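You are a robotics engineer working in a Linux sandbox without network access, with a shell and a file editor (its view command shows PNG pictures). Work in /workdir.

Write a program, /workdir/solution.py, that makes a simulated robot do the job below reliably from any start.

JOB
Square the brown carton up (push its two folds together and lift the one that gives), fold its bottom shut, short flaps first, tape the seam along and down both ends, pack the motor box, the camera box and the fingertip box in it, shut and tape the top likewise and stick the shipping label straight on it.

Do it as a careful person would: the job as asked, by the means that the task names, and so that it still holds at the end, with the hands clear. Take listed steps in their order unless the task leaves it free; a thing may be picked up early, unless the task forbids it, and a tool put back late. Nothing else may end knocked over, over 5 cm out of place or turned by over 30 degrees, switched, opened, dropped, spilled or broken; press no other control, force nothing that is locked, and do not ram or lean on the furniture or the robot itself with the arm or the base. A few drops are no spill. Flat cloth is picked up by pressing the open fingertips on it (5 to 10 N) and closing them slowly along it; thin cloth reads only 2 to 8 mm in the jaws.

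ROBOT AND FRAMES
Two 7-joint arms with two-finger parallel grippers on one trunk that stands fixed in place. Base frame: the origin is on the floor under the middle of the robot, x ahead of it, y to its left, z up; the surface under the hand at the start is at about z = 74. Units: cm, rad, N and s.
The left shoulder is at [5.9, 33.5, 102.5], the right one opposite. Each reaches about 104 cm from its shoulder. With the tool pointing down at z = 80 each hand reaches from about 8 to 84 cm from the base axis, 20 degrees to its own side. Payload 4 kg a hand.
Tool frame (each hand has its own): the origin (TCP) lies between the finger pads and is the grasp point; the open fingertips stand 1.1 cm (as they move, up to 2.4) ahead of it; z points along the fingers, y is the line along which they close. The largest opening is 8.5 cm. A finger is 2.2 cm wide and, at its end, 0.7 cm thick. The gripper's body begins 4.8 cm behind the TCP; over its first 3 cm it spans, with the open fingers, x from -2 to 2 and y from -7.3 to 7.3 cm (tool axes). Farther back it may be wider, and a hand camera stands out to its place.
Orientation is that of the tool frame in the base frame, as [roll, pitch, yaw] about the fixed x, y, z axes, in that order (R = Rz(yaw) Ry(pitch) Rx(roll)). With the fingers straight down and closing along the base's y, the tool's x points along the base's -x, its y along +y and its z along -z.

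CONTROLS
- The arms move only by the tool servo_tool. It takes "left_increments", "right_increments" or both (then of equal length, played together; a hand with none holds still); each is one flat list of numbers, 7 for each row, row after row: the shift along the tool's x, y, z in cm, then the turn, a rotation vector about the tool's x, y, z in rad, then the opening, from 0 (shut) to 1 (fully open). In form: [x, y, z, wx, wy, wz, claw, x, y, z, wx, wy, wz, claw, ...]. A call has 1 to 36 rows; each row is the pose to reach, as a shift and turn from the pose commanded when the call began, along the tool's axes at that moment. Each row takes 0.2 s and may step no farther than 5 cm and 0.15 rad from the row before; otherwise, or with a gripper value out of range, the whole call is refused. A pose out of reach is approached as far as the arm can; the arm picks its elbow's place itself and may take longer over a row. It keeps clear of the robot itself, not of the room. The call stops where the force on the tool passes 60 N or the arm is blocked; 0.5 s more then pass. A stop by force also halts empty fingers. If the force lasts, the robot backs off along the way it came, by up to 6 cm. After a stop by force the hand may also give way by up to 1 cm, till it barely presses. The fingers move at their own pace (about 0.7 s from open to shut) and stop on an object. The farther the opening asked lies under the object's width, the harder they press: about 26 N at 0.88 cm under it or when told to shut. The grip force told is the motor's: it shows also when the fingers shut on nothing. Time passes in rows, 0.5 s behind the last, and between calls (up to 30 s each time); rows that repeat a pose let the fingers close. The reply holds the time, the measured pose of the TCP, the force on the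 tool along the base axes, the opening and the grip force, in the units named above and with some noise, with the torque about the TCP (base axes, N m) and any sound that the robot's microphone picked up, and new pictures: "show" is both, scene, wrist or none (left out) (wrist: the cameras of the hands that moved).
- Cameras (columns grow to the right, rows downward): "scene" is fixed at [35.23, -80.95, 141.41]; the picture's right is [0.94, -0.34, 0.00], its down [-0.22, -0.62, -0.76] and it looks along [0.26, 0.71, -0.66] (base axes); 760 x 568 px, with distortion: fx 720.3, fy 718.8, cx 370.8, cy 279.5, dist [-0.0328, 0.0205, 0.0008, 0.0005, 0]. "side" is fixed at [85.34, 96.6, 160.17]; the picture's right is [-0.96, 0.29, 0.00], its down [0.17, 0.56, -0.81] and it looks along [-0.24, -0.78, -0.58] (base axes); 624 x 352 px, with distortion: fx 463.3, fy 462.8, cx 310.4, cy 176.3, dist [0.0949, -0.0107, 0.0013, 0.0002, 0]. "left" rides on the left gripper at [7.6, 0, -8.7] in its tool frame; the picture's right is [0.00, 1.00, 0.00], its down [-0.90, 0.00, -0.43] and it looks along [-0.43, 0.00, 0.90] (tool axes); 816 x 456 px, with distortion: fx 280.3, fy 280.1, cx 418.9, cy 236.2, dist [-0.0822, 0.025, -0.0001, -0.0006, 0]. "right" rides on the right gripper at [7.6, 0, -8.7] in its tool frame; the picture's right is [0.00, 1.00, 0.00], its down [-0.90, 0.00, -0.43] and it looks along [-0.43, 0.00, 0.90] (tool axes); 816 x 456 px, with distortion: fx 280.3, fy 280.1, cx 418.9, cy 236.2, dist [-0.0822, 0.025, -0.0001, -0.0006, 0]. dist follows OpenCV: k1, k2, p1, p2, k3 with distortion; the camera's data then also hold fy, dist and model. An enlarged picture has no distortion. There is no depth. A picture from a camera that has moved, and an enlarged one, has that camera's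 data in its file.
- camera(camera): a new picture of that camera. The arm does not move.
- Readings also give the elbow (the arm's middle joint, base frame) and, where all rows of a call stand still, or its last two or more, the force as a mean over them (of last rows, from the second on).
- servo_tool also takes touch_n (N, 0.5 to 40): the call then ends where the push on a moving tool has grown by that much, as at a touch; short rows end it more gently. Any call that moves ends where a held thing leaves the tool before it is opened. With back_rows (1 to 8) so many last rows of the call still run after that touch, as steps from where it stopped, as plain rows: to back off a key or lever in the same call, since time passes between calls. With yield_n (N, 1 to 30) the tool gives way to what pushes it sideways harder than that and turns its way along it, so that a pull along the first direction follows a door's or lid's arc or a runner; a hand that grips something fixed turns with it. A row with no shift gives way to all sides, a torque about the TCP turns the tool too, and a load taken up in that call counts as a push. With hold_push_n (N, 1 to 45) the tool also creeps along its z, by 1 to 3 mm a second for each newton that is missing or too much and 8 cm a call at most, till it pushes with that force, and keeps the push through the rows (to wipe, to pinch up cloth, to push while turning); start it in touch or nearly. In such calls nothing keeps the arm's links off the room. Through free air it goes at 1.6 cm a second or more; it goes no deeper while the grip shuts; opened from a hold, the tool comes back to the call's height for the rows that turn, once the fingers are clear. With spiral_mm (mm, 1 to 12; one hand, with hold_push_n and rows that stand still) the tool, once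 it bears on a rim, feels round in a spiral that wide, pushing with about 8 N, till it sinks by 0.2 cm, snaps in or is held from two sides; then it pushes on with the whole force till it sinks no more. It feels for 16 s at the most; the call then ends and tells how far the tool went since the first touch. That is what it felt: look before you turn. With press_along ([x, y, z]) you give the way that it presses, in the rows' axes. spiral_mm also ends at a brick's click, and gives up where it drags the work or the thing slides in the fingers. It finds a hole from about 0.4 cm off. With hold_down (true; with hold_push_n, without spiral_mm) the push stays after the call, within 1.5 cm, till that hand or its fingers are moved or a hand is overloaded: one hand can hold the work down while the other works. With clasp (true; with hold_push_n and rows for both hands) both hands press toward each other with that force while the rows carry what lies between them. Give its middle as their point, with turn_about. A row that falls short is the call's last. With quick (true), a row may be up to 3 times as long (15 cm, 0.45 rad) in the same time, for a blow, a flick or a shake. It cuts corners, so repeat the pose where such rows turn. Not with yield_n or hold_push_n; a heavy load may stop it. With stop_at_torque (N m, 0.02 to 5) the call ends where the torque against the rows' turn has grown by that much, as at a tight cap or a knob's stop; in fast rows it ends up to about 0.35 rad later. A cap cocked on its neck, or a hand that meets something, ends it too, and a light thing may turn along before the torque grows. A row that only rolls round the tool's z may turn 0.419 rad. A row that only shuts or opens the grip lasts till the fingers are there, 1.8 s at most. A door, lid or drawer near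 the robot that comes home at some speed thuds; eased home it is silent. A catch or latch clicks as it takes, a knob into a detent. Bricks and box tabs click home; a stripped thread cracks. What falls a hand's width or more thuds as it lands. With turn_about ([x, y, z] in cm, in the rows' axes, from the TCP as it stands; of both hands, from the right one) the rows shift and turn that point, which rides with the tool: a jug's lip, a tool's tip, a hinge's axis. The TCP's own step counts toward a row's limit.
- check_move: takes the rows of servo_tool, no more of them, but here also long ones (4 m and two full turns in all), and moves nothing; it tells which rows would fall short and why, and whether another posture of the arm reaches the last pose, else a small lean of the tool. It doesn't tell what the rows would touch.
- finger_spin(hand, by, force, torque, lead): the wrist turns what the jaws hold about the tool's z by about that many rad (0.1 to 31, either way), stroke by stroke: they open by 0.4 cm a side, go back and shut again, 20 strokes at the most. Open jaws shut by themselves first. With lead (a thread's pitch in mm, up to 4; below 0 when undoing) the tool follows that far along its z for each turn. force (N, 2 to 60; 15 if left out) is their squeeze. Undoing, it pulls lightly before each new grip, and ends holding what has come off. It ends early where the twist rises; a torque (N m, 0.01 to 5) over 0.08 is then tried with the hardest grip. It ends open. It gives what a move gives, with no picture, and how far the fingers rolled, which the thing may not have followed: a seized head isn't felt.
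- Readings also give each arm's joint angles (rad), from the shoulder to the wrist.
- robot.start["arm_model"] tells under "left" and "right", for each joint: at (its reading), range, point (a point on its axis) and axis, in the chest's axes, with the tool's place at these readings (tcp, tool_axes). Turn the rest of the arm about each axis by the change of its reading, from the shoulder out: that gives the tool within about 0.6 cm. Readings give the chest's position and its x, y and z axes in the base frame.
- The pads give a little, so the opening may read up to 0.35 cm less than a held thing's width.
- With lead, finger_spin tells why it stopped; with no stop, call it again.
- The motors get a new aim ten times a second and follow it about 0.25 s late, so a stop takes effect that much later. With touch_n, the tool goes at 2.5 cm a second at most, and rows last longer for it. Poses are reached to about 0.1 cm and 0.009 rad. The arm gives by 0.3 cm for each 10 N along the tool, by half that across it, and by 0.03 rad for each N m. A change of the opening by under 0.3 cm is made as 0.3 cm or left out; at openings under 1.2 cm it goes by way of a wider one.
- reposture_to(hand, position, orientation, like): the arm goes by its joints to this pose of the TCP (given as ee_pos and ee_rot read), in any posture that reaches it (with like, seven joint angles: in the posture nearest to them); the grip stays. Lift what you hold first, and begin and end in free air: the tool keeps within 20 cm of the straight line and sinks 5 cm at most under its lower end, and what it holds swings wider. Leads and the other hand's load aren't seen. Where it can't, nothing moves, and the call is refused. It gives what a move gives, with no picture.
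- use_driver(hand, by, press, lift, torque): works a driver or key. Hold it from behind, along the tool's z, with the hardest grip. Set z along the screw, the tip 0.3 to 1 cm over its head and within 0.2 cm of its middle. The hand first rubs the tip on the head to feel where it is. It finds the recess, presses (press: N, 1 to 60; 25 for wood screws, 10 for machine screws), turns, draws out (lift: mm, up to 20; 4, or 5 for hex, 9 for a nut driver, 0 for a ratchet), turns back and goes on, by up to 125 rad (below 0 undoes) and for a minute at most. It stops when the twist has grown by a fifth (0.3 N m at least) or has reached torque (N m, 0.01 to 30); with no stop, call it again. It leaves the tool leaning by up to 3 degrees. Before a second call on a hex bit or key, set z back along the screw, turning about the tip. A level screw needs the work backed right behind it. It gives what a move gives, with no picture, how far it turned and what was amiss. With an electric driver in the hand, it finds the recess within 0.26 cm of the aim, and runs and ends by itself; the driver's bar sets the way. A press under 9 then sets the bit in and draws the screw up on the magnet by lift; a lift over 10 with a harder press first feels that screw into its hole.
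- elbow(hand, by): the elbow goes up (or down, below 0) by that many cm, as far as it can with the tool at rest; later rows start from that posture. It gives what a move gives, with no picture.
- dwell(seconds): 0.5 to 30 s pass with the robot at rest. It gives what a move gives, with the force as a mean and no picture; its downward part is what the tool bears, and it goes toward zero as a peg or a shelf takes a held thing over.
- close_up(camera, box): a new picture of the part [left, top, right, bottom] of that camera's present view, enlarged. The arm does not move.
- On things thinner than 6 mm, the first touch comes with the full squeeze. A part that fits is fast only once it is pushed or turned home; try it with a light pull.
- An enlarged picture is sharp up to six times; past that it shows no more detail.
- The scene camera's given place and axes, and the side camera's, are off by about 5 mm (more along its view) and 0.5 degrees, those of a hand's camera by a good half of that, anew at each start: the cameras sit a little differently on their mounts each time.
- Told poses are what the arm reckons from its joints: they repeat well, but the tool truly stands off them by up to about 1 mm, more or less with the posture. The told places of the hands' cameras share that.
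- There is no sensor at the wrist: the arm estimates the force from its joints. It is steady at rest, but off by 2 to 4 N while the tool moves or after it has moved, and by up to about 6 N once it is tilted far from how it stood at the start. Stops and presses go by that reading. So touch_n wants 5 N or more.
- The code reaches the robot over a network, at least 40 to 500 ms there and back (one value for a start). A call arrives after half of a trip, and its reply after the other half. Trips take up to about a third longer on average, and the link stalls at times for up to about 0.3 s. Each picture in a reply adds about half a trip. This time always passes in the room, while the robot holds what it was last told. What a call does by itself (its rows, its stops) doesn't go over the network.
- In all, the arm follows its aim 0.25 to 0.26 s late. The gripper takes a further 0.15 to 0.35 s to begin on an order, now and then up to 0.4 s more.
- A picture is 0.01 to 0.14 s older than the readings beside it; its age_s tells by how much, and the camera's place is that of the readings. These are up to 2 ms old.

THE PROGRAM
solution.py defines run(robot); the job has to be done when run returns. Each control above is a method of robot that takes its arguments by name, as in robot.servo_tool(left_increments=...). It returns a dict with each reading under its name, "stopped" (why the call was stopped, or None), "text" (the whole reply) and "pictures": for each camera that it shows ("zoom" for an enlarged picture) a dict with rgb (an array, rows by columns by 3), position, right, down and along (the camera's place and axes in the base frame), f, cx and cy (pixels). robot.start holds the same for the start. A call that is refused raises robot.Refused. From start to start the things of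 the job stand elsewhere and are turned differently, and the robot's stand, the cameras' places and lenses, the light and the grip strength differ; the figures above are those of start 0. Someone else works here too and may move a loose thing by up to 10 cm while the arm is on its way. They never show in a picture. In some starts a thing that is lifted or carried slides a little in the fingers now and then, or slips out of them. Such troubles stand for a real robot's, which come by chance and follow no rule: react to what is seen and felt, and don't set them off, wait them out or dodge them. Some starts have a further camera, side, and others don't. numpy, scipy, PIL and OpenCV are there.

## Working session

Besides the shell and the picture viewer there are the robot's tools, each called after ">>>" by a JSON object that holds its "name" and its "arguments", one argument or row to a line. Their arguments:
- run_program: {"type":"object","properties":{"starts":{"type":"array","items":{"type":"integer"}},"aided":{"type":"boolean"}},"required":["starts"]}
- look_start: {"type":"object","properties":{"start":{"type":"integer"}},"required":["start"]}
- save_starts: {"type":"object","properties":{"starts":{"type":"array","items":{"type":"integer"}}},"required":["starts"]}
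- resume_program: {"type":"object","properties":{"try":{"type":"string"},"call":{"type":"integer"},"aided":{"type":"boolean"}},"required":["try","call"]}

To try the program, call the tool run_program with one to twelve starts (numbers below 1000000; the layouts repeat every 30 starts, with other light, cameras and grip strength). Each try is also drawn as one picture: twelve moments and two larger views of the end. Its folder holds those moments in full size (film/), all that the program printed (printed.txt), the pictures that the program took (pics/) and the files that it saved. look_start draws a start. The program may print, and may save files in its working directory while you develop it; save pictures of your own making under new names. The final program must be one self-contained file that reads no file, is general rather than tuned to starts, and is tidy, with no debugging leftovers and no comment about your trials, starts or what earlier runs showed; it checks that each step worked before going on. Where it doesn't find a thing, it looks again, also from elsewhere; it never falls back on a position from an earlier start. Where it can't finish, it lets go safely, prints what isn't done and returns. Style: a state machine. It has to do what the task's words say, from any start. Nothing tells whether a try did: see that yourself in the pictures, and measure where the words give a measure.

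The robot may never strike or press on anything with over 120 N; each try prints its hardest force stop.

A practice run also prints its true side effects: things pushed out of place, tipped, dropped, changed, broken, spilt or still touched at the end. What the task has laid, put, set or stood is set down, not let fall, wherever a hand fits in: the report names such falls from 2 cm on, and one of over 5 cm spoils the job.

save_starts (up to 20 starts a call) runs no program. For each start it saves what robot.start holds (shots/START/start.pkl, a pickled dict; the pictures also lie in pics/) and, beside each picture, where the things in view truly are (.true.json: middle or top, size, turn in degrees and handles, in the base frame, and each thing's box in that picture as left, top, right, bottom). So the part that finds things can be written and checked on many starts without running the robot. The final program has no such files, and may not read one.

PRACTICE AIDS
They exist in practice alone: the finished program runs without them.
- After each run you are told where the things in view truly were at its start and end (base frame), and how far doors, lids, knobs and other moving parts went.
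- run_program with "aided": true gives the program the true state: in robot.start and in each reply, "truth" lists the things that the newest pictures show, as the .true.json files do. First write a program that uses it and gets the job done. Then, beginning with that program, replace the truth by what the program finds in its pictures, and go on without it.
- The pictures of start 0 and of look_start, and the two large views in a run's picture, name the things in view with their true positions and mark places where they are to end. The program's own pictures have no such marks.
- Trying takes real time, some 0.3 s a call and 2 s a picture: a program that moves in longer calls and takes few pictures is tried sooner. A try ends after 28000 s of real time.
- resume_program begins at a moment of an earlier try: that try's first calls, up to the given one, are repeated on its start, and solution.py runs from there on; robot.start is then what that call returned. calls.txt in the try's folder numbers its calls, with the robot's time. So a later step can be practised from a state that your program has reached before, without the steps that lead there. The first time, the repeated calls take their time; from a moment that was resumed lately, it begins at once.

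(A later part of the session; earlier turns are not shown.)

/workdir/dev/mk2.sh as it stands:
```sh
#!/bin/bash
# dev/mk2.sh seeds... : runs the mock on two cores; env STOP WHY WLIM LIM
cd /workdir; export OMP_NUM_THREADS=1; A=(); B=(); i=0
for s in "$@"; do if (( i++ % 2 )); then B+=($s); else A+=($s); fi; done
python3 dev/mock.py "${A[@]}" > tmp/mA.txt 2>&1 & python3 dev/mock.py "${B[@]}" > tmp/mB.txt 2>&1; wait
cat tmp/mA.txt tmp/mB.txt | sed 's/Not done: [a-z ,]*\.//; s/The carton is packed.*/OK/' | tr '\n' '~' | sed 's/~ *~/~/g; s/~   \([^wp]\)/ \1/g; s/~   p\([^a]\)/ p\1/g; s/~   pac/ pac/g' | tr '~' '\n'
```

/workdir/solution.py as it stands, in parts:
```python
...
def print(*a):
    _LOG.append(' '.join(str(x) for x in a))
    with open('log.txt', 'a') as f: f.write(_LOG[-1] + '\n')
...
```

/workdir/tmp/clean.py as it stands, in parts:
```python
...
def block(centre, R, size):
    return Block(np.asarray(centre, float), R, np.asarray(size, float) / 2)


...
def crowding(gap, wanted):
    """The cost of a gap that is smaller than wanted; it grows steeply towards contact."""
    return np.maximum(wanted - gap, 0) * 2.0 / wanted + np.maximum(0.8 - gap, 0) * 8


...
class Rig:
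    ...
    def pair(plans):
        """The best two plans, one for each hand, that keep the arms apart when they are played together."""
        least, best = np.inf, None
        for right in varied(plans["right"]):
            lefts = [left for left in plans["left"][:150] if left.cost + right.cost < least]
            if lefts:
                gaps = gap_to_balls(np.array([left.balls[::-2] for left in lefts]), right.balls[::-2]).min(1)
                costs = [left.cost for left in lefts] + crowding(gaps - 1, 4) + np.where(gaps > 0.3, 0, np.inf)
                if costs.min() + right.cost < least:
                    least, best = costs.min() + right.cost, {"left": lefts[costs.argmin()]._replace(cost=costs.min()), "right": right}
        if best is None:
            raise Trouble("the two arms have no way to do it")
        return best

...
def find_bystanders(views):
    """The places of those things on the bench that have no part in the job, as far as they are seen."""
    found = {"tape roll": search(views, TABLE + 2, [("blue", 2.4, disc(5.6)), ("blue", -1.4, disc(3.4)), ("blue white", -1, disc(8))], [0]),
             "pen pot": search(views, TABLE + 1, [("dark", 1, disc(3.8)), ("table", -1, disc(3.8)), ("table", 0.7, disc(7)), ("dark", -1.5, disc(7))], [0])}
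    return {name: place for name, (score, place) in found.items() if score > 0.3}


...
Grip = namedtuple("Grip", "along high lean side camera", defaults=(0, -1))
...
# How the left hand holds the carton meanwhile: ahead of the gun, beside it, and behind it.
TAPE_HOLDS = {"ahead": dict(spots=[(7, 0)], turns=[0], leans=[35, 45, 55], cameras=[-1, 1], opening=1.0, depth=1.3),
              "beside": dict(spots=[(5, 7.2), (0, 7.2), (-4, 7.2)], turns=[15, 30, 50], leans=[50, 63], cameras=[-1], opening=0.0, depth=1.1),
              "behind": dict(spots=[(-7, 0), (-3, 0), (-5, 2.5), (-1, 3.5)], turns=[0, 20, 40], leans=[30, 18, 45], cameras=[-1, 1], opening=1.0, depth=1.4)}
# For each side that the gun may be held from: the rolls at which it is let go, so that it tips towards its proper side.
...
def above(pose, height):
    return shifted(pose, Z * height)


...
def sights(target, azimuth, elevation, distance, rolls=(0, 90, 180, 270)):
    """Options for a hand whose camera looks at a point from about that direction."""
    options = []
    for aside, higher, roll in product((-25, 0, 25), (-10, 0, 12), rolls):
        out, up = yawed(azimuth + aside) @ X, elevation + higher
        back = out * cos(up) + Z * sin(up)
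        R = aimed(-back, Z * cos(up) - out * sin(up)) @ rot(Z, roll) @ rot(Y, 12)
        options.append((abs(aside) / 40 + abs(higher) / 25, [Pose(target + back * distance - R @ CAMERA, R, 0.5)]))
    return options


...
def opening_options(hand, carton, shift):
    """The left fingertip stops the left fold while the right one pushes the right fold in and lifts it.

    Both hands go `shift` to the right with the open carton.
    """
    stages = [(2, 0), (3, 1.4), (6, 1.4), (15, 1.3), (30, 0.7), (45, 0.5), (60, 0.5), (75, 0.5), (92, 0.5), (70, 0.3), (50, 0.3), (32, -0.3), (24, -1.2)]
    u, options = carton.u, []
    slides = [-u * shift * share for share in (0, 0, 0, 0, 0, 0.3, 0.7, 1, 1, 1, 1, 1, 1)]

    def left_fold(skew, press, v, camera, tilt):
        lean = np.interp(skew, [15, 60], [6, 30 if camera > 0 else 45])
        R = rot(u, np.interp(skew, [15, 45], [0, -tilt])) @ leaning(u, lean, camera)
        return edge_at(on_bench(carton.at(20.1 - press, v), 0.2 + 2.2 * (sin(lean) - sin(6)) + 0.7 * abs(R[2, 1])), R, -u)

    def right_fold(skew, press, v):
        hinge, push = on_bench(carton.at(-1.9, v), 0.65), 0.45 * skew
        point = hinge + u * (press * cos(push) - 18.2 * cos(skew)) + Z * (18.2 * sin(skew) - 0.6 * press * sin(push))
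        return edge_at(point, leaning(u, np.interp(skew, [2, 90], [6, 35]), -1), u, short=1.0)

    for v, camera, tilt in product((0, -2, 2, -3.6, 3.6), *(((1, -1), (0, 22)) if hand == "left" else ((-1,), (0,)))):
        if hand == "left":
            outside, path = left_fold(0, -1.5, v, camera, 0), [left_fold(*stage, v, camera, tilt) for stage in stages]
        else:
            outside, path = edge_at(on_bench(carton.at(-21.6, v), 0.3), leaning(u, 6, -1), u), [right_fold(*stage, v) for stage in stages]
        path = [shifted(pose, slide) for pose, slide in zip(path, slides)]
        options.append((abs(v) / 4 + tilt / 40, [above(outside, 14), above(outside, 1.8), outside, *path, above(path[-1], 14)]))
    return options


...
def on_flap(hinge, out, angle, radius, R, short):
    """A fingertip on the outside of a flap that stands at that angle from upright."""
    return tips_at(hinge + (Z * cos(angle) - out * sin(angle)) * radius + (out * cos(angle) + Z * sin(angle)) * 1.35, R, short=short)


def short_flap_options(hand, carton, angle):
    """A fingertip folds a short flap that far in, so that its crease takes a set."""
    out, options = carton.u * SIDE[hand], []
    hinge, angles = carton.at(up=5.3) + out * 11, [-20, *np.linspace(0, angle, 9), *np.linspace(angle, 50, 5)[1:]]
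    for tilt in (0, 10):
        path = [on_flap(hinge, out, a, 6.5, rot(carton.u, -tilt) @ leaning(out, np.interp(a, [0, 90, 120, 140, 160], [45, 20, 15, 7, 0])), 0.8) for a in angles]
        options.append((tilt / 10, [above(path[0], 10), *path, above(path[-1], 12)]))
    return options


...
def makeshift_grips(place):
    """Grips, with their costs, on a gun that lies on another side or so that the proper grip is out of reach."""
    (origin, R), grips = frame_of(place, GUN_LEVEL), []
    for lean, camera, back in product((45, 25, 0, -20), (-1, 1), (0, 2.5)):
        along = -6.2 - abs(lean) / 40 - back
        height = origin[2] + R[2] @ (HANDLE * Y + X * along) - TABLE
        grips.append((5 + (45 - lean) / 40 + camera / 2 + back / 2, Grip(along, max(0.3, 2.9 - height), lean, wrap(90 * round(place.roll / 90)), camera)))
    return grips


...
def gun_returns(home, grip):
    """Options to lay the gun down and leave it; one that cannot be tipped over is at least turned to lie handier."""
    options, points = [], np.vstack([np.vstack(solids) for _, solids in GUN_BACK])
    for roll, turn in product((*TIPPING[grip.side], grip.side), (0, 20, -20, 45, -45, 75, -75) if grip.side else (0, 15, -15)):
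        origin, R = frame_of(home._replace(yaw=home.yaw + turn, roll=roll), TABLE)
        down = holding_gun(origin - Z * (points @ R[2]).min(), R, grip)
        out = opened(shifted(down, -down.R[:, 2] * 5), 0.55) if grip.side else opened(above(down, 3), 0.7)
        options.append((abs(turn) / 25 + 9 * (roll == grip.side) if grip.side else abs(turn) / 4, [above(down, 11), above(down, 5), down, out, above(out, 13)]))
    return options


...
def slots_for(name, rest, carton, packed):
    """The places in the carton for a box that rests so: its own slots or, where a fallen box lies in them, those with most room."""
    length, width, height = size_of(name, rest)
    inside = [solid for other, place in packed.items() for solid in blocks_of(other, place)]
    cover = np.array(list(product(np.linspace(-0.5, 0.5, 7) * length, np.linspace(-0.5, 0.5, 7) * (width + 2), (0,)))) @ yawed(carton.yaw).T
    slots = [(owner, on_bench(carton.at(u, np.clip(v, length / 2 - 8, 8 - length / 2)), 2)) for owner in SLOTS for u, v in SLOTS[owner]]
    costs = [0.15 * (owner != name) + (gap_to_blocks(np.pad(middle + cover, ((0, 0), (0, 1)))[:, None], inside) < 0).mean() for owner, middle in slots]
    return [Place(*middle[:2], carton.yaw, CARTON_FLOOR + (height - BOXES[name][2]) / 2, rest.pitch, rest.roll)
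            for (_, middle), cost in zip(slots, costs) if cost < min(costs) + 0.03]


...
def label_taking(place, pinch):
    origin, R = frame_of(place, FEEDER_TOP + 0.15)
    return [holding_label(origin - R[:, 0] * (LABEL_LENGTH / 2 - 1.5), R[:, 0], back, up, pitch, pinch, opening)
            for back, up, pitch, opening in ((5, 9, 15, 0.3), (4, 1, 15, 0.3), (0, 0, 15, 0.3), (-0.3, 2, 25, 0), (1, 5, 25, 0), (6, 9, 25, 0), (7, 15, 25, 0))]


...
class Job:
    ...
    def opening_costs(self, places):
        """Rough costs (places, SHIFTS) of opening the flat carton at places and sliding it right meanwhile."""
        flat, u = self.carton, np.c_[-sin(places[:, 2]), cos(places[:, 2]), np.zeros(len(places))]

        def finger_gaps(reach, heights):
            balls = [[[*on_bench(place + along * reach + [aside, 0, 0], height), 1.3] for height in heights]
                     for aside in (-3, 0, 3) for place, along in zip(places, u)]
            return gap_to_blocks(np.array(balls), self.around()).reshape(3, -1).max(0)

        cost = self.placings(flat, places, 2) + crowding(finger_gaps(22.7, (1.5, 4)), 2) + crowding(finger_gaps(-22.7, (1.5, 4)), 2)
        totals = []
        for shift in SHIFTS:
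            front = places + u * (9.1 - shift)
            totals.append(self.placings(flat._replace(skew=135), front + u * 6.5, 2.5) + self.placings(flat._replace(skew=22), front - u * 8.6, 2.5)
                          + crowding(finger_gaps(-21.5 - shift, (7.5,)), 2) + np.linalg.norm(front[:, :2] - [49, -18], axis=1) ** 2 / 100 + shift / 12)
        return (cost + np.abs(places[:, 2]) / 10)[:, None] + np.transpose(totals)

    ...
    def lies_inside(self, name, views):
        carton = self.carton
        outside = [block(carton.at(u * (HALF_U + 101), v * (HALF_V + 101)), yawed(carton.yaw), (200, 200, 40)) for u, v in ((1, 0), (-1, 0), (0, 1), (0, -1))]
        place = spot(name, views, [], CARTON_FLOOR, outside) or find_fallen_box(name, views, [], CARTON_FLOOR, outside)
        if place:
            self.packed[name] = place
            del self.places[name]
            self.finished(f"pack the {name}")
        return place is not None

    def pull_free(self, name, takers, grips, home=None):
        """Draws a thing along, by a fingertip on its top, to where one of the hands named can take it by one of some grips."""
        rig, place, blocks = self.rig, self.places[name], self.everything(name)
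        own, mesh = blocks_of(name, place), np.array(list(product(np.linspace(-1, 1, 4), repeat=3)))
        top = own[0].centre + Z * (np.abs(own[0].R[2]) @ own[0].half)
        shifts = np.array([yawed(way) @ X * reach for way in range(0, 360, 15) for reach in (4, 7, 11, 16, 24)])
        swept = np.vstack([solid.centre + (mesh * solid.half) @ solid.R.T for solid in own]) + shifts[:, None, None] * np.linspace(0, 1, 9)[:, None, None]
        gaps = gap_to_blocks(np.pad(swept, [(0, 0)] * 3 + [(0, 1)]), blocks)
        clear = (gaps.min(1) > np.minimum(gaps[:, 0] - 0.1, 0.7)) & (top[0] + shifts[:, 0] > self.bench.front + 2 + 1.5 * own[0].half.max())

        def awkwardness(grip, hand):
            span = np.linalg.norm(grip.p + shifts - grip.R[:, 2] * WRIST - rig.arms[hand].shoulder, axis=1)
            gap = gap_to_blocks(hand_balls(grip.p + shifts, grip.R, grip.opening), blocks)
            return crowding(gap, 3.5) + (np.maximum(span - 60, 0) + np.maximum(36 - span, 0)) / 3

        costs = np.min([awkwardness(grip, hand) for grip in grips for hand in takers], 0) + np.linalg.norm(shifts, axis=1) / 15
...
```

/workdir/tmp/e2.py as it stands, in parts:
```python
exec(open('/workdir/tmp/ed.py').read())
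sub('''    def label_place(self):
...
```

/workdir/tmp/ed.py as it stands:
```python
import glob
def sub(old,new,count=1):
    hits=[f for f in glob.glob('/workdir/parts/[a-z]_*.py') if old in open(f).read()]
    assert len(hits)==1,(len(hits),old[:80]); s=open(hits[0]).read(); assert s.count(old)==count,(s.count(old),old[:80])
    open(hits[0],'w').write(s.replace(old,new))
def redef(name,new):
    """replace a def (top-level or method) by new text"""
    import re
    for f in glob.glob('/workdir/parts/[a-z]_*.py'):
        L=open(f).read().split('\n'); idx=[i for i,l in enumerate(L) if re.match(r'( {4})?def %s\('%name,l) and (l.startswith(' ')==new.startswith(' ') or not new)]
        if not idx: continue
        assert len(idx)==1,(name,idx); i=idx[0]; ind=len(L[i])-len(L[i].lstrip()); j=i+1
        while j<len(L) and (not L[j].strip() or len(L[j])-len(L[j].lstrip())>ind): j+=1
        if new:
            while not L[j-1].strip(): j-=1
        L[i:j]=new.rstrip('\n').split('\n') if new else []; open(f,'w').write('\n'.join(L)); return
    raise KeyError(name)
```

```bash
cd /workdir; cat > tmp/e1.py <<'E'
exec(open('/workdir/tmp/ed.py').read())
import re
def brk(line_part, before, indent):
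    """break the one line holding line_part ahead of `before`; indent is a number, or the text whose end column to align to"""
    for f in glob.glob('/workdir/parts/[a-z]_*.py'):
        L=open(f).read().split('\n')
        for i,l in enumerate(L):
            if line_part in l and len(l)>150:
                k=l.index(before); col=indent if isinstance(indent,int) else l.index(indent)+len(indent)
                L[i:i+1]=[l[:k].rstrip(),' '*col+l[k:]]; open(f,'w').write('\n'.join(L)); return
    raise KeyError(line_part)
brk('"pen pot": search','("table", 0.7','TABLE + 1, [')
brk('"behind": dict','cameras=','dict(')
brk('stages = [(2, 0)','(70, 0.3)','stages = [')
brk('path = [on_flap(hinge, out, a, 6.5','for a in angles','path = [')
brk('grips.append((5','Grip(along','grips.append((')
brk('options.append((abs(turn) / 25','[above(down, 11)','options.append((')
brk('costs = [0.15','for owner, middle','costs = [')
brk('for back, up, pitch, opening in','(-0.3, 2, 25, 0)','opening in (')
brk('+ crowding(finger_gaps(-21.5','+ np.linalg.norm(front',26)
brk('outside = [block(','for u, v in','outside = [')
sub('''        swept = np.vstack([solid.centre + (mesh * solid.half) @ solid.R.T for solid in own]) + shifts[:, None, None] * np.linspace(0, 1, 9)[:, None, None]
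''','''        swept = (np.vstack([solid.centre + (mesh * solid.half) @ solid.R.T for solid in own])
                 + shifts[:, None, None] * np.linspace(0, 1, 9)[:, None, None])
''')
E
python3 tmp/e1.py; cat parts/[a-z]_*.py > solution.py; python3 -c "
import ast
print(ast.dump(ast.parse(open('solution.py').read()))==ast.dump(ast.parse(open('tmp/clean.py').read())))"; LIM=6 dev/mk2.sh 18 29; rm -rf parts_063; cp -r parts parts_063; tail -3 solution.py
```

```text
True
== 18 OK @90(46,-12,18)[20, 13] return_gun.r0:7.5 @0(44,-24,0)[11, 15, 7] @-90(46,-12,18)[99, 30, 99, 99, 99, 99, 99, 30] turn.l20:9.2 return_gun.r0:7.2 @-90(48,-24,0)[11, 13, 13, 10, 13, 10, 99, 10] take_label.l6:8.4 sim 896 s, 351 calls, cpu 93
== 29 OK @90(48,-18,18)[12] @0(46,-20,7)[7] @-90(48,-18,18)[22] sim 923 s, 345 calls, cpu 69

def run(robot):
    Job(robot).run()
```

>>> {"name": "run_program", "arguments": {
  "starts": [360,363,372,374,378,381,383,384,386,387,388,389]
}}

```text
start 360: the program ran to its end; ended at 1540 s after 597 calls; force stops 0; side effects: none; picture: runs/063_start360/film.png
truly, at the start (base frame, cm): brown carton middle [61.8, -15.9, 74.2], turned -95.0 degrees; motor box middle [43.8, 5.2, 76.0], turned -66.0 degrees; brown carton inside top [57.3, -15.5, 83.4], turned -95.0 degrees; camera box middle [43.2, 29.3, 75.7], turned -32.0 degrees; fingertip box middle [45.1, 17.0, 75.5], turned 45.0 degrees; shipping label middle [65.6, 15.8, 81.5], turned -83.0 degrees; brown carton left bottom flap middle [52.7, -13.2, 74.9], turned to 0.0 degrees (shut 90.0, open 0.0); brown carton front bottom flap middle [52.1, -15.0, 74.2], turned to 0.0 degrees (shut 90.0, open 0.0); brown carton back bottom flap middle [50.6, -33.2, 75.2], turned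 to 0.0 degrees (shut 90.0, open 0.0); brown carton left wall middle [62.0, -14.0, 74.9], turned to 2.0 degrees (shut 90.0, open 0.0); brown carton right bottom flap middle [50.8, -35.1, 74.5], turned to -0.0 degrees (shut 90.0, open 0.0); brown carton back wall middle [60.2, -34.0, 75.2], turned to 178.0 degrees (shut 90.0, open 0.0); brown carton right wall middle [60.0, -35.9, 74.5], turned to 2.0 degrees (shut 90.0, open 0.0); brown carton left top flap middle [71.2, -14.8, 74.9], turned to 0.0 degrees (shut 90.0, open 0.0); brown carton front top flap middle [71.4, -16.7, 74.2], turned to 0.0 degrees (shut 90.0, open 0.0); brown carton back top flap middle [69.8, -34.8, 75.2], turned to 0.0 degrees (shut 90.0, open 0.0)
truly, at the end (base frame, cm): brown carton middle [55.1, -18.9, 79.2], turned -84.0 degrees; motor box middle [43.8, 5.2, 76.0], turned -66.0 degrees; brown carton inside top [45.8, -19.9, 74.8], turned -84.0 degrees; camera box middle [43.2, 29.3, 75.7], turned -32.0 degrees; fingertip box middle [45.1, 17.0, 75.5], turned 45.0 degrees; shipping label middle [65.6, 15.8, 81.5], turned -83.0 degrees; brown carton right top flap middle [47.0, -31.1, 88.5], turned to 1.3 degrees (shut 90.0, open 0.0); brown carton back top flap middle [36.7, -21.2, 88.9], turned to 0.8 degrees (shut 90.0, open 0.0); brown carton right wall middle [47.0, -31.2, 79.2], turned to 88.9 degrees (shut 90.0, open 0.0); brown carton front top flap middle [55.0, -18.9, 88.9], turned to 1.1 degrees (shut 90.0, open 0.0); brown carton back wall middle [36.6, -21.2, 79.2], turned to 91.1 degrees (shut 90.0, open 0.0); red tape gun middle [54.5, -54.5, 76.9], turned 14.0 degrees; brown carton right bottom flap middle [46.5, -26.6, 74.6], turned to 89.8 degrees (shut 90.0, open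 0.0); brown carton left top flap middle [44.7, -8.9, 88.5], turned to 0.0 degrees (shut 90.0, open 0.0); masking tape middle [63.5, 32.0, 75.2], turned -90.0 degrees
truly, parts that move: brown carton left bottom flap turns from 90 (shut) to 0 (open) degrees: 0 at the start, 0 to 160.7 on the way, 89.8 at the end; brown carton front bottom flap turns from 90 (shut) to 0 (open) degrees: 0 at the start, -0.1 to 90.4 on the way, 90 at the end; brown carton back bottom flap turns from 90 (shut) to 0 (open) degrees: 0 at the start, 0 to 90.4 on the way, 90 at the end; brown carton left wall turns from 90 (shut) to 0 (open) degrees: 2 at the start, 2 to 135 on the way, 88.9 at the end; brown carton right bottom flap turns from 90 (shut) to 0 (open) degrees: -0 at the start, -0 to 158.9 on the way, 89.8 at the end; brown carton back wall turns from 90 (shut) to 0 (open) degrees: 178 at the start, 45 to 178 on the way, 91.1 at the end; brown carton right wall turns from 90 (shut) to 0 (open) degrees: 2 at the start, 2 to 135 on the way, 88.9 at the end; brown carton left top flap turns from 90 (shut) to 0 (open) degrees: 0 at the start, 0 to 0 on the way, 0 at the end
return_gun: stopped (right hand): the held thing left the tool; the commanded pose is now the measured one
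The gun has slipped from the jaws.
return_gun: stopped (right hand): the held thing left the tool; the commanded pose is now the measured one
The gun has slipped from the jaws.
Not done: pack the motor box, pack the camera box, pack the fingertip box, shut the top, tape the top, stick the label on.

start 363: the program ran to its end; ended at 857 s after 277 calls; force stops 0; side effects: pk gun on the floor; picture: runs/063_start363/film.png
truly, at the start (base frame, cm): brown carton middle [59.2, -23.9, 74.2], turned -88.0 degrees; motor box middle [39.1, 3.6, 76.0], turned -106.0 degrees; brown carton inside top [54.8, -24.1, 83.4], turned -88.0 degrees; camera box middle [43.4, 16.1, 75.7], turned 116.0 degrees; fingertip box middle [51.5, -2.5, 75.5], turned 63.0 degrees; shipping label middle [64.0, 3.0, 81.5], turned -90.0 degrees; label feeder middle [66.6, 3.0, 77.7], turned -90.0 degrees; masking tape middle [63.5, 22.0, 75.2], turned -90.0 degrees; brown carton back bottom flap middle [50.2, -42.4, 75.2], turned to 0.0 degrees (shut 90.0, open 0.0); brown carton left bottom flap middle [49.9, -22.3, 74.9], turned to 0.0 degrees (shut 90.0, open 0.0); brown carton front bottom flap middle [49.5, -24.3, 74.2], turned to 0.0 degrees (shut 90.0, open 0.0); brown carton right bottom flap middle [50.7, -44.3, 74.5], turned to -0.0 degrees (shut 90.0, open 0.0); brown carton back wall middle [59.9, -42.1, 75.2], turned to 178.0 degrees (shut 90.0, open 0.0); brown carton left wall middle [59.1, -22.0, 74.9], turned to 2.0 degrees (shut 90.0, open 0.0); brown carton right wall middle [60.0, -44.0, 74.5], turned to 2.0 degrees (shut 90.0, open 0.0); brown carton left top flap middle [68.4, -21.6, 74.9], turned to 0.0 degrees (shut 90.0, open 0.0)
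truly, at the end (base frame, cm): brown carton middle [37.0, -29.5, 88.2], turned -79.0 degrees; motor box middle [39.1, 3.6, 76.0], turned -106.0 degrees; camera box middle [43.4, 16.1, 75.7], turned 116.0 degrees; fingertip box middle [51.5, -2.5, 75.5], turned 63.0 degrees; shipping label middle [64.0, 3.0, 81.5], turned -90.0 degrees; brown carton front bottom flap middle [40.5, -28.8, 96.2], turned to 50.5 degrees (shut 90.0, open 0.0); brown carton right bottom flap middle [47.5, -34.4, 92.7], turned to 93.3 degrees (shut 90.0, open 0.0); brown carton right wall middle [48.3, -39.0, 88.2], turned to 88.2 degrees (shut 90.0, open 0.0); brown carton back bottom flap middle [51.8, -27.2, 96.3], turned to 50.5 degrees (shut 90.0, open 0.0); brown carton left bottom flap middle [44.8, -21.6, 92.5], turned to 94.8 degrees (shut 90.0, open 0.0); brown carton right top flap middle [48.3, -39.0, 79.0], turned to 0.2 degrees (shut 90.0, open 0.0); brown carton back wall middle [55.3, -26.5, 88.2], turned to 91.8 degrees (shut 90.0, open 0.0); brown carton front top flap middle [37.1, -29.5, 78.6], turned to 1.2 degrees (shut 90.0, open 0.0); brown carton left wall middle [44.0, -17.0, 88.2], turned to 88.2 degrees (shut 90.0, open 0.0); brown carton back top flap middle [55.3, -26.5, 78.6], turned to -0.1 degrees (shut 90.0, open 0.0); brown carton left top flap middle [44.0, -17.0, 79.0], turned to -0.0 degrees (shut 90.0, open 0.0)
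truly, parts that move: brown carton back bottom flap turns from 90 (shut) to 0 (open) degrees: 0 at the start, 0 to 90.4 on the way, 50.5 at the end; brown carton left bottom flap turns from 90 (shut) to 0 (open) degrees: 0 at the start, 0 to 161.2 on the way, 94.8 at the end; brown carton front bottom flap turns from 90 (shut) to 0 (open) degrees: 0 at the start, 0 to 90.5 on the way, 50.5 at the end; brown carton right bottom flap turns from 90 (shut) to 0 (open) degrees: -0 at the start, -0 to 158.6 on the way, 93.3 at the end; brown carton back wall turns from 90 (shut) to 0 (open) degrees: 178 at the start, 45 to 178 on the way, 91.8 at the end; brown carton left wall turns from 90 (shut) to 0 (open) degrees: 2 at the start, 2 to 135 on the way, 88.2 at the end; brown carton right wall turns from 90 (shut) to 0 (open) degrees: 2 at the start, 2 to 135 on the way, 88.2 at the end; brown carton left top flap turns from 90 (shut) to 0 (open) degrees: 0 at the start, 0 to 0 on the way, -0 at the end
tape: stopped (right hand): the held thing left the tool; the commanded pose is now the measured one
The gun has slipped from the jaws.
return_gun: stopped (right hand): the held thing left the tool; the commanded pose is now the measured one
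The gun has slipped from the jaws.
fetch_gun: the gun is not seen
fetch_gun: the gun is not seen
fetch_gun: the gun is not seen
fetch_gun: the gun is not seen
Not done: tape the bottom, pack the motor box, pack the camera box, pack the fingertip box, shut the top, tape the top, stick the label on.

start 372: the program ran to its end; ended at 1005 s after 438 calls; force stops 0; side effects: none; picture: runs/063_start372/film.png
truly, at the start (base frame, cm): brown carton middle [51.0, -23.7, 74.2], turned -83.0 degrees; motor box middle [40.4, -1.1, 76.0], turned 7.0 degrees; brown carton inside top [46.6, -24.3, 83.4], turned -83.0 degrees; camera box middle [47.6, 9.0, 75.7], turned 12.0 degrees; fingertip box middle [54.3, -0.4, 75.5], turned 90.0 degrees; shipping label middle [67.0, 5.7, 81.5], turned -83.0 degrees; brown carton left bottom flap middle [41.5, -23.0, 74.9], turned to 0.0 degrees (shut 90.0, open 0.0); brown carton front bottom flap middle [41.4, -24.9, 74.2], turned to 0.0 degrees (shut 90.0, open 0.0); brown carton back bottom flap middle [43.7, -43.0, 75.2], turned to 0.0 degrees (shut 90.0, open 0.0); brown carton left wall middle [50.7, -21.8, 74.9], turned to 2.0 degrees (shut 90.0, open 0.0); brown carton back wall middle [53.3, -41.7, 75.2], turned to 178.0 degrees (shut 90.0, open 0.0); brown carton right bottom flap middle [44.3, -44.8, 74.5], turned to -0.0 degrees (shut 90.0, open 0.0); brown carton right wall middle [53.5, -43.7, 74.5], turned to 2.0 degrees (shut 90.0, open 0.0); brown carton left top flap middle [60.0, -20.6, 74.9], turned to 0.0 degrees (shut 90.0, open 0.0); brown carton front top flap middle [60.6, -22.5, 74.2], turned to 0.0 degrees (shut 90.0, open 0.0); brown carton back top flap middle [62.9, -40.5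, 75.2], turned to 0.0 degrees (shut 90.0, open 0.0)
truly, at the end (base frame, cm): brown carton middle [57.0, -23.2, 79.2], turned -73.0 degrees; motor box middle [50.8, -21.8, 76.7], turned 17.0 degrees; brown carton inside top [48.1, -26.0, 74.8], turned -73.0 degrees; camera box middle [43.3, -24.4, 76.5], turned 18.0 degrees; fingertip box middle [51.2, -28.7, 76.2], turned 17.0 degrees; shipping label middle [51.8, -25.0, 84.5], turned -162.0 degrees; brown carton right top flap middle [50.0, -32.6, 83.9], turned to 89.9 degrees (shut 90.0, open 0.0); brown carton back top flap middle [43.8, -27.9, 84.3], turned to 90.1 degrees (shut 90.0, open 0.0); brown carton right wall middle [51.5, -36.9, 79.2], turned to 88.1 degrees (shut 90.0, open 0.0); brown carton front top flap middle [52.6, -24.6, 84.3], turned to 90.1 degrees (shut 90.0, open 0.0); brown carton back wall middle [39.4, -29.3, 79.2], turned to 91.9 degrees (shut 90.0, open 0.0); brown carton left top flap middle [46.4, -20.0, 83.9], turned to 89.9 degrees (shut 90.0, open 0.0); brown carton right bottom flap middle [50.0, -32.6, 74.5], turned to 89.7 degrees (shut 90.0, open 0.0); brown carton back bottom flap middle [43.8, -27.9, 74.2], turned to 90.0 degrees (shut 90.0, open 0.0); red tape gun middle [55.8, -64.7, 76.9], turned 9.0 degrees; brown carton front bottom flap middle [52.6, -24.6, 74.2], turned to 90.0 degrees (shut 90.0, open 0.0)
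truly, parts that move: brown carton left bottom flap turns from 90 (shut) to 0 (open) degrees: 0 at the start, 0 to 162.8 on the way, 89.7 at the end; brown carton front bottom flap turns from 90 (shut) to 0 (open) degrees: 0 at the start, 0 to 90.4 on the way, 90 at the end; brown carton back bottom flap turns from 90 (shut) to 0 (open) degrees: 0 at the start, 0 to 90.3 on the way, 90 at the end; brown carton left wall turns from 90 (shut) to 0 (open) degrees: 2 at the start, 2 to 135 on the way, 88.1 at the end; brown carton back wall turns from 90 (shut) to 0 (open) degrees: 178 at the start, 45 to 178 on the way, 91.9 at the end; brown carton right bottom flap turns from 90 (shut) to 0 (open) degrees: -0 at the start, -0 to 157.7 on the way, 89.7 at the end; brown carton right wall turns from 90 (shut) to 0 (open) degrees: 2 at the start, 2 to 135 on the way, 88.1 at the end; brown carton left top flap turns from 90 (shut) to 0 (open) degrees: 0 at the start, 0 to 112.8 on the way, 89.9 at the end
The carton is packed, taped and labelled.

start 374: the program ran to its end; ended at 1038 s after 477 calls; force stops 0; side effects: none; picture: runs/063_start374/film.png
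truly, at the start (base frame, cm): brown carton middle [52.0, -25.6, 74.2], turned -82.0 degrees; motor box middle [44.7, -4.2, 76.0], turned 102.0 degrees; brown carton inside top [47.6, -26.2, 83.4], turned -82.0 degrees; camera box middle [32.6, 12.3, 75.7], turned 59.0 degrees; fingertip box middle [41.0, 12.9, 75.5], turned 88.0 degrees; shipping label middle [65.1, -3.9, 81.5], turned -91.0 degrees; brown carton back wall middle [54.6, -43.6, 75.2], turned to 178.0 degrees (shut 90.0, open 0.0); brown carton back bottom flap middle [45.0, -45.0, 75.2], turned to 0.0 degrees (shut 90.0, open 0.0); brown carton right bottom flap middle [45.6, -46.8, 74.5], turned to -0.0 degrees (shut 90.0, open 0.0); brown carton back top flap middle [64.1, -42.2, 75.2], turned to 0.0 degrees (shut 90.0, open 0.0); masking tape middle [58.5, 22.0, 75.2], turned -90.0 degrees; red tape gun middle [50.9, -64.6, 76.9], turned 10.0 degrees; label feeder middle [67.7, -3.9, 77.7], turned -91.0 degrees; brown carton front bottom flap middle [42.4, -27.0, 74.2], turned to 0.0 degrees (shut 90.0, open 0.0); brown carton left wall middle [51.7, -23.7, 74.9], turned to 2.0 degrees (shut 90.0, open 0.0); brown carton left bottom flap middle [42.5, -25.0, 74.9], turned to 0.0 degrees (shut 90.0, open 0.0)
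truly, at the end (base frame, cm): brown carton middle [59.3, -26.0, 79.2], turned -78.0 degrees; motor box middle [53.3, -23.8, 76.7], turned -168.0 degrees; brown carton inside top [50.2, -27.9, 74.8], turned -78.0 degrees; camera box middle [45.5, -25.6, 76.5], turned 11.0 degrees; fingertip box middle [48.8, -31.6, 76.2], turned 11.0 degrees; shipping label middle [53.6, -27.4, 84.5], turned -168.0 degrees; brown carton right top flap middle [51.5, -34.6, 83.9], turned to 89.9 degrees (shut 90.0, open 0.0); brown carton back top flap middle [45.8, -29.4, 84.3], turned to 90.1 degrees (shut 90.0, open 0.0); brown carton right wall middle [52.6, -39.1, 79.2], turned to 87.9 degrees (shut 90.0, open 0.0); brown carton front top flap middle [54.8, -26.9, 84.3], turned to 90.1 degrees (shut 90.0, open 0.0); brown carton back wall middle [41.3, -30.4, 79.2], turned to 92.1 degrees (shut 90.0, open 0.0); brown carton left top flap middle [49.1, -21.7, 83.9], turned to 89.9 degrees (shut 90.0, open 0.0); brown carton right bottom flap middle [51.5, -34.6, 74.5], turned to 89.7 degrees (shut 90.0, open 0.0); red tape gun middle [50.6, -64.7, 76.9], turned 9.0 degrees; brown carton back bottom flap middle [45.8, -29.4, 74.2], turned to 90.0 degrees (shut 90.0, open 0.0); brown carton left wall middle [48.0, -17.2, 79.2], turned to 87.9 degrees (shut 90.0, open 0.0)
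truly, parts that move: brown carton back wall turns from 90 (shut) to 0 (open) degrees: 178 at the start, 45 to 178 on the way, 92.1 at the end; brown carton back bottom flap turns from 90 (shut) to 0 (open) degrees: 0 at the start, 0 to 90.4 on the way, 90 at the end; brown carton right bottom flap turns from 90 (shut) to 0 (open) degrees: -0 at the start, -0 to 163.5 on the way, 89.7 at the end; brown carton back top flap turns from 90 (shut) to 0 (open) degrees: 0 at the start, -0.2 to 90.3 on the way, 90.1 at the end; brown carton front bottom flap turns from 90 (shut) to 0 (open) degrees: 0 at the start, 0 to 90.4 on the way, 90 at the end; brown carton left wall turns from 90 (shut) to 0 (open) degrees: 2 at the start, 2 to 135 on the way, 87.9 at the end; brown carton left bottom flap turns from 90 (shut) to 0 (open) degrees: 0 at the start, 0 to 164.1 on the way, 89.7 at the end; brown carton front top flap turns from 90 (shut) to 0 (open) degrees: 0 at the start, 0 to 90.3 on the way, 90.1 at the end
The carton is packed, taped and labelled.

start 378: the program ran to its end; ended at 1143 s after 477 calls; force stops 0; side effects: none; picture: runs/063_start378/film.png
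truly, at the start (base frame, cm): brown carton middle [40.2, -11.1, 74.2], turned -93.0 degrees; motor box middle [32.5, 12.8, 76.0], turned -176.0 degrees; brown carton inside top [35.7, -10.9, 83.4], turned -93.0 degrees; camera box middle [42.6, 31.3, 75.7], turned 10.0 degrees; fingertip box middle [33.5, 22.3, 75.5], turned -31.0 degrees; shipping label middle [55.7, 15.7, 81.5], turned -106.0 degrees; masking tape middle [53.5, 37.0, 75.2], turned -90.0 degrees; label feeder middle [58.2, 15.0, 77.7], turned -106.0 degrees; brown carton back top flap middle [49.0, -29.7, 75.2], turned to 0.0 degrees (shut 90.0, open 0.0); brown carton left top flap middle [49.5, -9.7, 74.9], turned to 0.0 degrees (shut 90.0, open 0.0); brown carton front top flap middle [49.8, -11.6, 74.2], turned to 0.0 degrees (shut 90.0, open 0.0); brown carton back wall middle [39.3, -29.3, 75.2], turned to 178.0 degrees (shut 90.0, open 0.0); brown carton left wall middle [40.2, -9.2, 74.9], turned to 2.0 degrees (shut 90.0, open 0.0); leaflet middle [77.8, -19.1, 87.3], turned -100.0 degrees; parts bin middle [79.5, 27.0, 80.2], turned -90.0 degrees; brown carton back bottom flap middle [29.6, -28.9, 75.2], turned to 0.0 degrees (shut 90.0, open 0.0)
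truly, at the end (base frame, cm): brown carton middle [57.9, -9.5, 79.2], turned -74.0 degrees; motor box middle [51.8, -8.0, 76.7], turned -164.0 degrees; brown carton inside top [49.0, -12.1, 74.8], turned -74.0 degrees; camera box middle [44.3, -10.2, 76.5], turned 15.0 degrees; fingertip box middle [51.6, -15.0, 76.2], turned 16.0 degrees; shipping label middle [52.6, -11.2, 84.5], turned -163.0 degrees; red tape gun middle [45.8, -49.7, 76.9], turned 10.0 degrees; masking tape middle [53.5, 37.0, 75.2], turned -90.0 degrees; brown carton right top flap middle [50.8, -18.7, 83.9], turned to 89.9 degrees (shut 90.0, open 0.0); pen pot middle [47.5, -67.0, 78.9], turned -90.0 degrees; brown carton right wall middle [52.2, -23.1, 79.2], turned to 88.4 degrees (shut 90.0, open 0.0); brown carton back top flap middle [44.6, -13.9, 84.3], turned to 90.1 degrees (shut 90.0, open 0.0)
truly, parts that move: brown carton back top flap turns from 90 (shut) to 0 (open) degrees: 0 at the start, -0.2 to 90.4 on the way, 90.1 at the end; brown carton left top flap turns from 90 (shut) to 0 (open) degrees: 0 at the start, 0 to 112.3 on the way, 89.9 at the end; brown carton front top flap turns from 90 (shut) to 0 (open) degrees: 0 at the start, 0 to 90.3 on the way, 90.2 at the end; brown carton back wall turns from 90 (shut) to 0 (open) degrees: 178 at the start, 45 to 178 on the way, 91.6 at the end; brown carton left wall turns from 90 (shut) to 0 (open) degrees: 2 at the start, 2 to 135 on the way, 88.4 at the end; brown carton back bottom flap turns from 90 (shut) to 0 (open) degrees: 0 at the start, 0 to 90.3 on the way, 90 at the end; brown carton left bottom flap turns from 90 (shut) to 0 (open) degrees: 0 at the start, 0 to 161.4 on the way, 89.7 at the end; brown carton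 front bottom flap turns from 90 (shut) to 0 (open) degrees: 0 at the start, -0.1 to 90.4 on the way, 90 at the end
turn: it found no way there; nothing moved
The carton is packed, taped and labelled.

start 381: the program ran to its end; ended at 1151 s after 468 calls; force stops 0; side effects: none; picture: runs/063_start381/film.png
truly, at the start (base frame, cm): brown carton middle [47.5, -20.9, 74.2], turned -90.0 degrees; motor box middle [33.8, 16.3, 76.0], turned 133.0 degrees; brown carton inside top [43.0, -20.9, 83.4], turned -90.0 degrees; camera box middle [49.1, 10.2, 75.7], turned -54.0 degrees; fingertip box middle [47.2, -4.9, 75.5], turned 34.0 degrees; shipping label middle [59.0, 3.0, 81.5], turned -90.0 degrees; brown carton back top flap middle [57.2, -39.1, 75.2], turned to 0.0 degrees (shut 90.0, open 0.0); brown carton right top flap middle [56.8, -41.0, 74.5], turned to -0.0 degrees (shut 90.0, open 0.0); brown carton back wall middle [47.5, -39.1, 75.2], turned to 178.0 degrees (shut 90.0, open 0.0); brown carton right wall middle [47.5, -41.0, 74.5], turned to 2.0 degrees (shut 90.0, open 0.0); brown carton front top flap middle [57.2, -20.9, 74.2], turned to 0.0 degrees (shut 90.0, open 0.0); brown carton back bottom flap middle [37.8, -39.1, 75.2], turned to 0.0 degrees (shut 90.0, open 0.0); brown carton left top flap middle [56.8, -19.0, 74.9], turned to 0.0 degrees (shut 90.0, open 0.0); brown carton right bottom flap middle [38.2, -41.0, 74.5], turned to -0.0 degrees (shut 90.0, open 0.0); brown carton left wall middle [47.5, -19.0, 74.9], turned to 2.0 degrees (shut 90.0, open 0.0); leaflet middle [85.4, -30.0, 87.3], turned -90.0 degrees
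truly, at the end (base frame, cm): brown carton middle [55.7, -26.2, 79.2], turned -79.0 degrees; motor box middle [50.0, -24.4, 76.7], turned 11.0 degrees; brown carton inside top [46.6, -27.9, 74.8], turned -79.0 degrees; camera box middle [42.0, -25.6, 76.5], turned -169.0 degrees; fingertip box middle [49.2, -31.1, 76.2], turned 10.0 degrees; shipping label middle [50.3, -27.4, 84.5], turned -170.0 degrees; brown carton right top flap middle [47.7, -34.7, 83.9], turned to 89.9 degrees (shut 90.0, open 0.0); brown carton back top flap middle [42.1, -29.4, 84.3], turned to 90.1 degrees (shut 90.0, open 0.0); brown carton right wall middle [48.7, -39.2, 79.2], turned to 87.9 degrees (shut 90.0, open 0.0); brown carton front top flap middle [51.2, -27.1, 84.3], turned to 90.2 degrees (shut 90.0, open 0.0); brown carton back wall middle [37.6, -30.2, 79.2], turned to 92.1 degrees (shut 90.0, open 0.0); brown carton left top flap middle [45.6, -21.7, 83.9], turned to 89.9 degrees (shut 90.0, open 0.0); brown carton right bottom flap middle [47.7, -34.7, 74.5], turned to 89.7 degrees (shut 90.0, open 0.0); red tape gun middle [50.8, -64.8, 76.9], turned 10.0 degrees; brown carton back bottom flap middle [42.1, -29.4, 74.2], turned to 90.0 degrees (shut 90.0, open 0.0); brown carton front bottom flap middle [51.2, -27.1, 74.2], turned to 90.0 degrees (shut 90.0, open 0.0)
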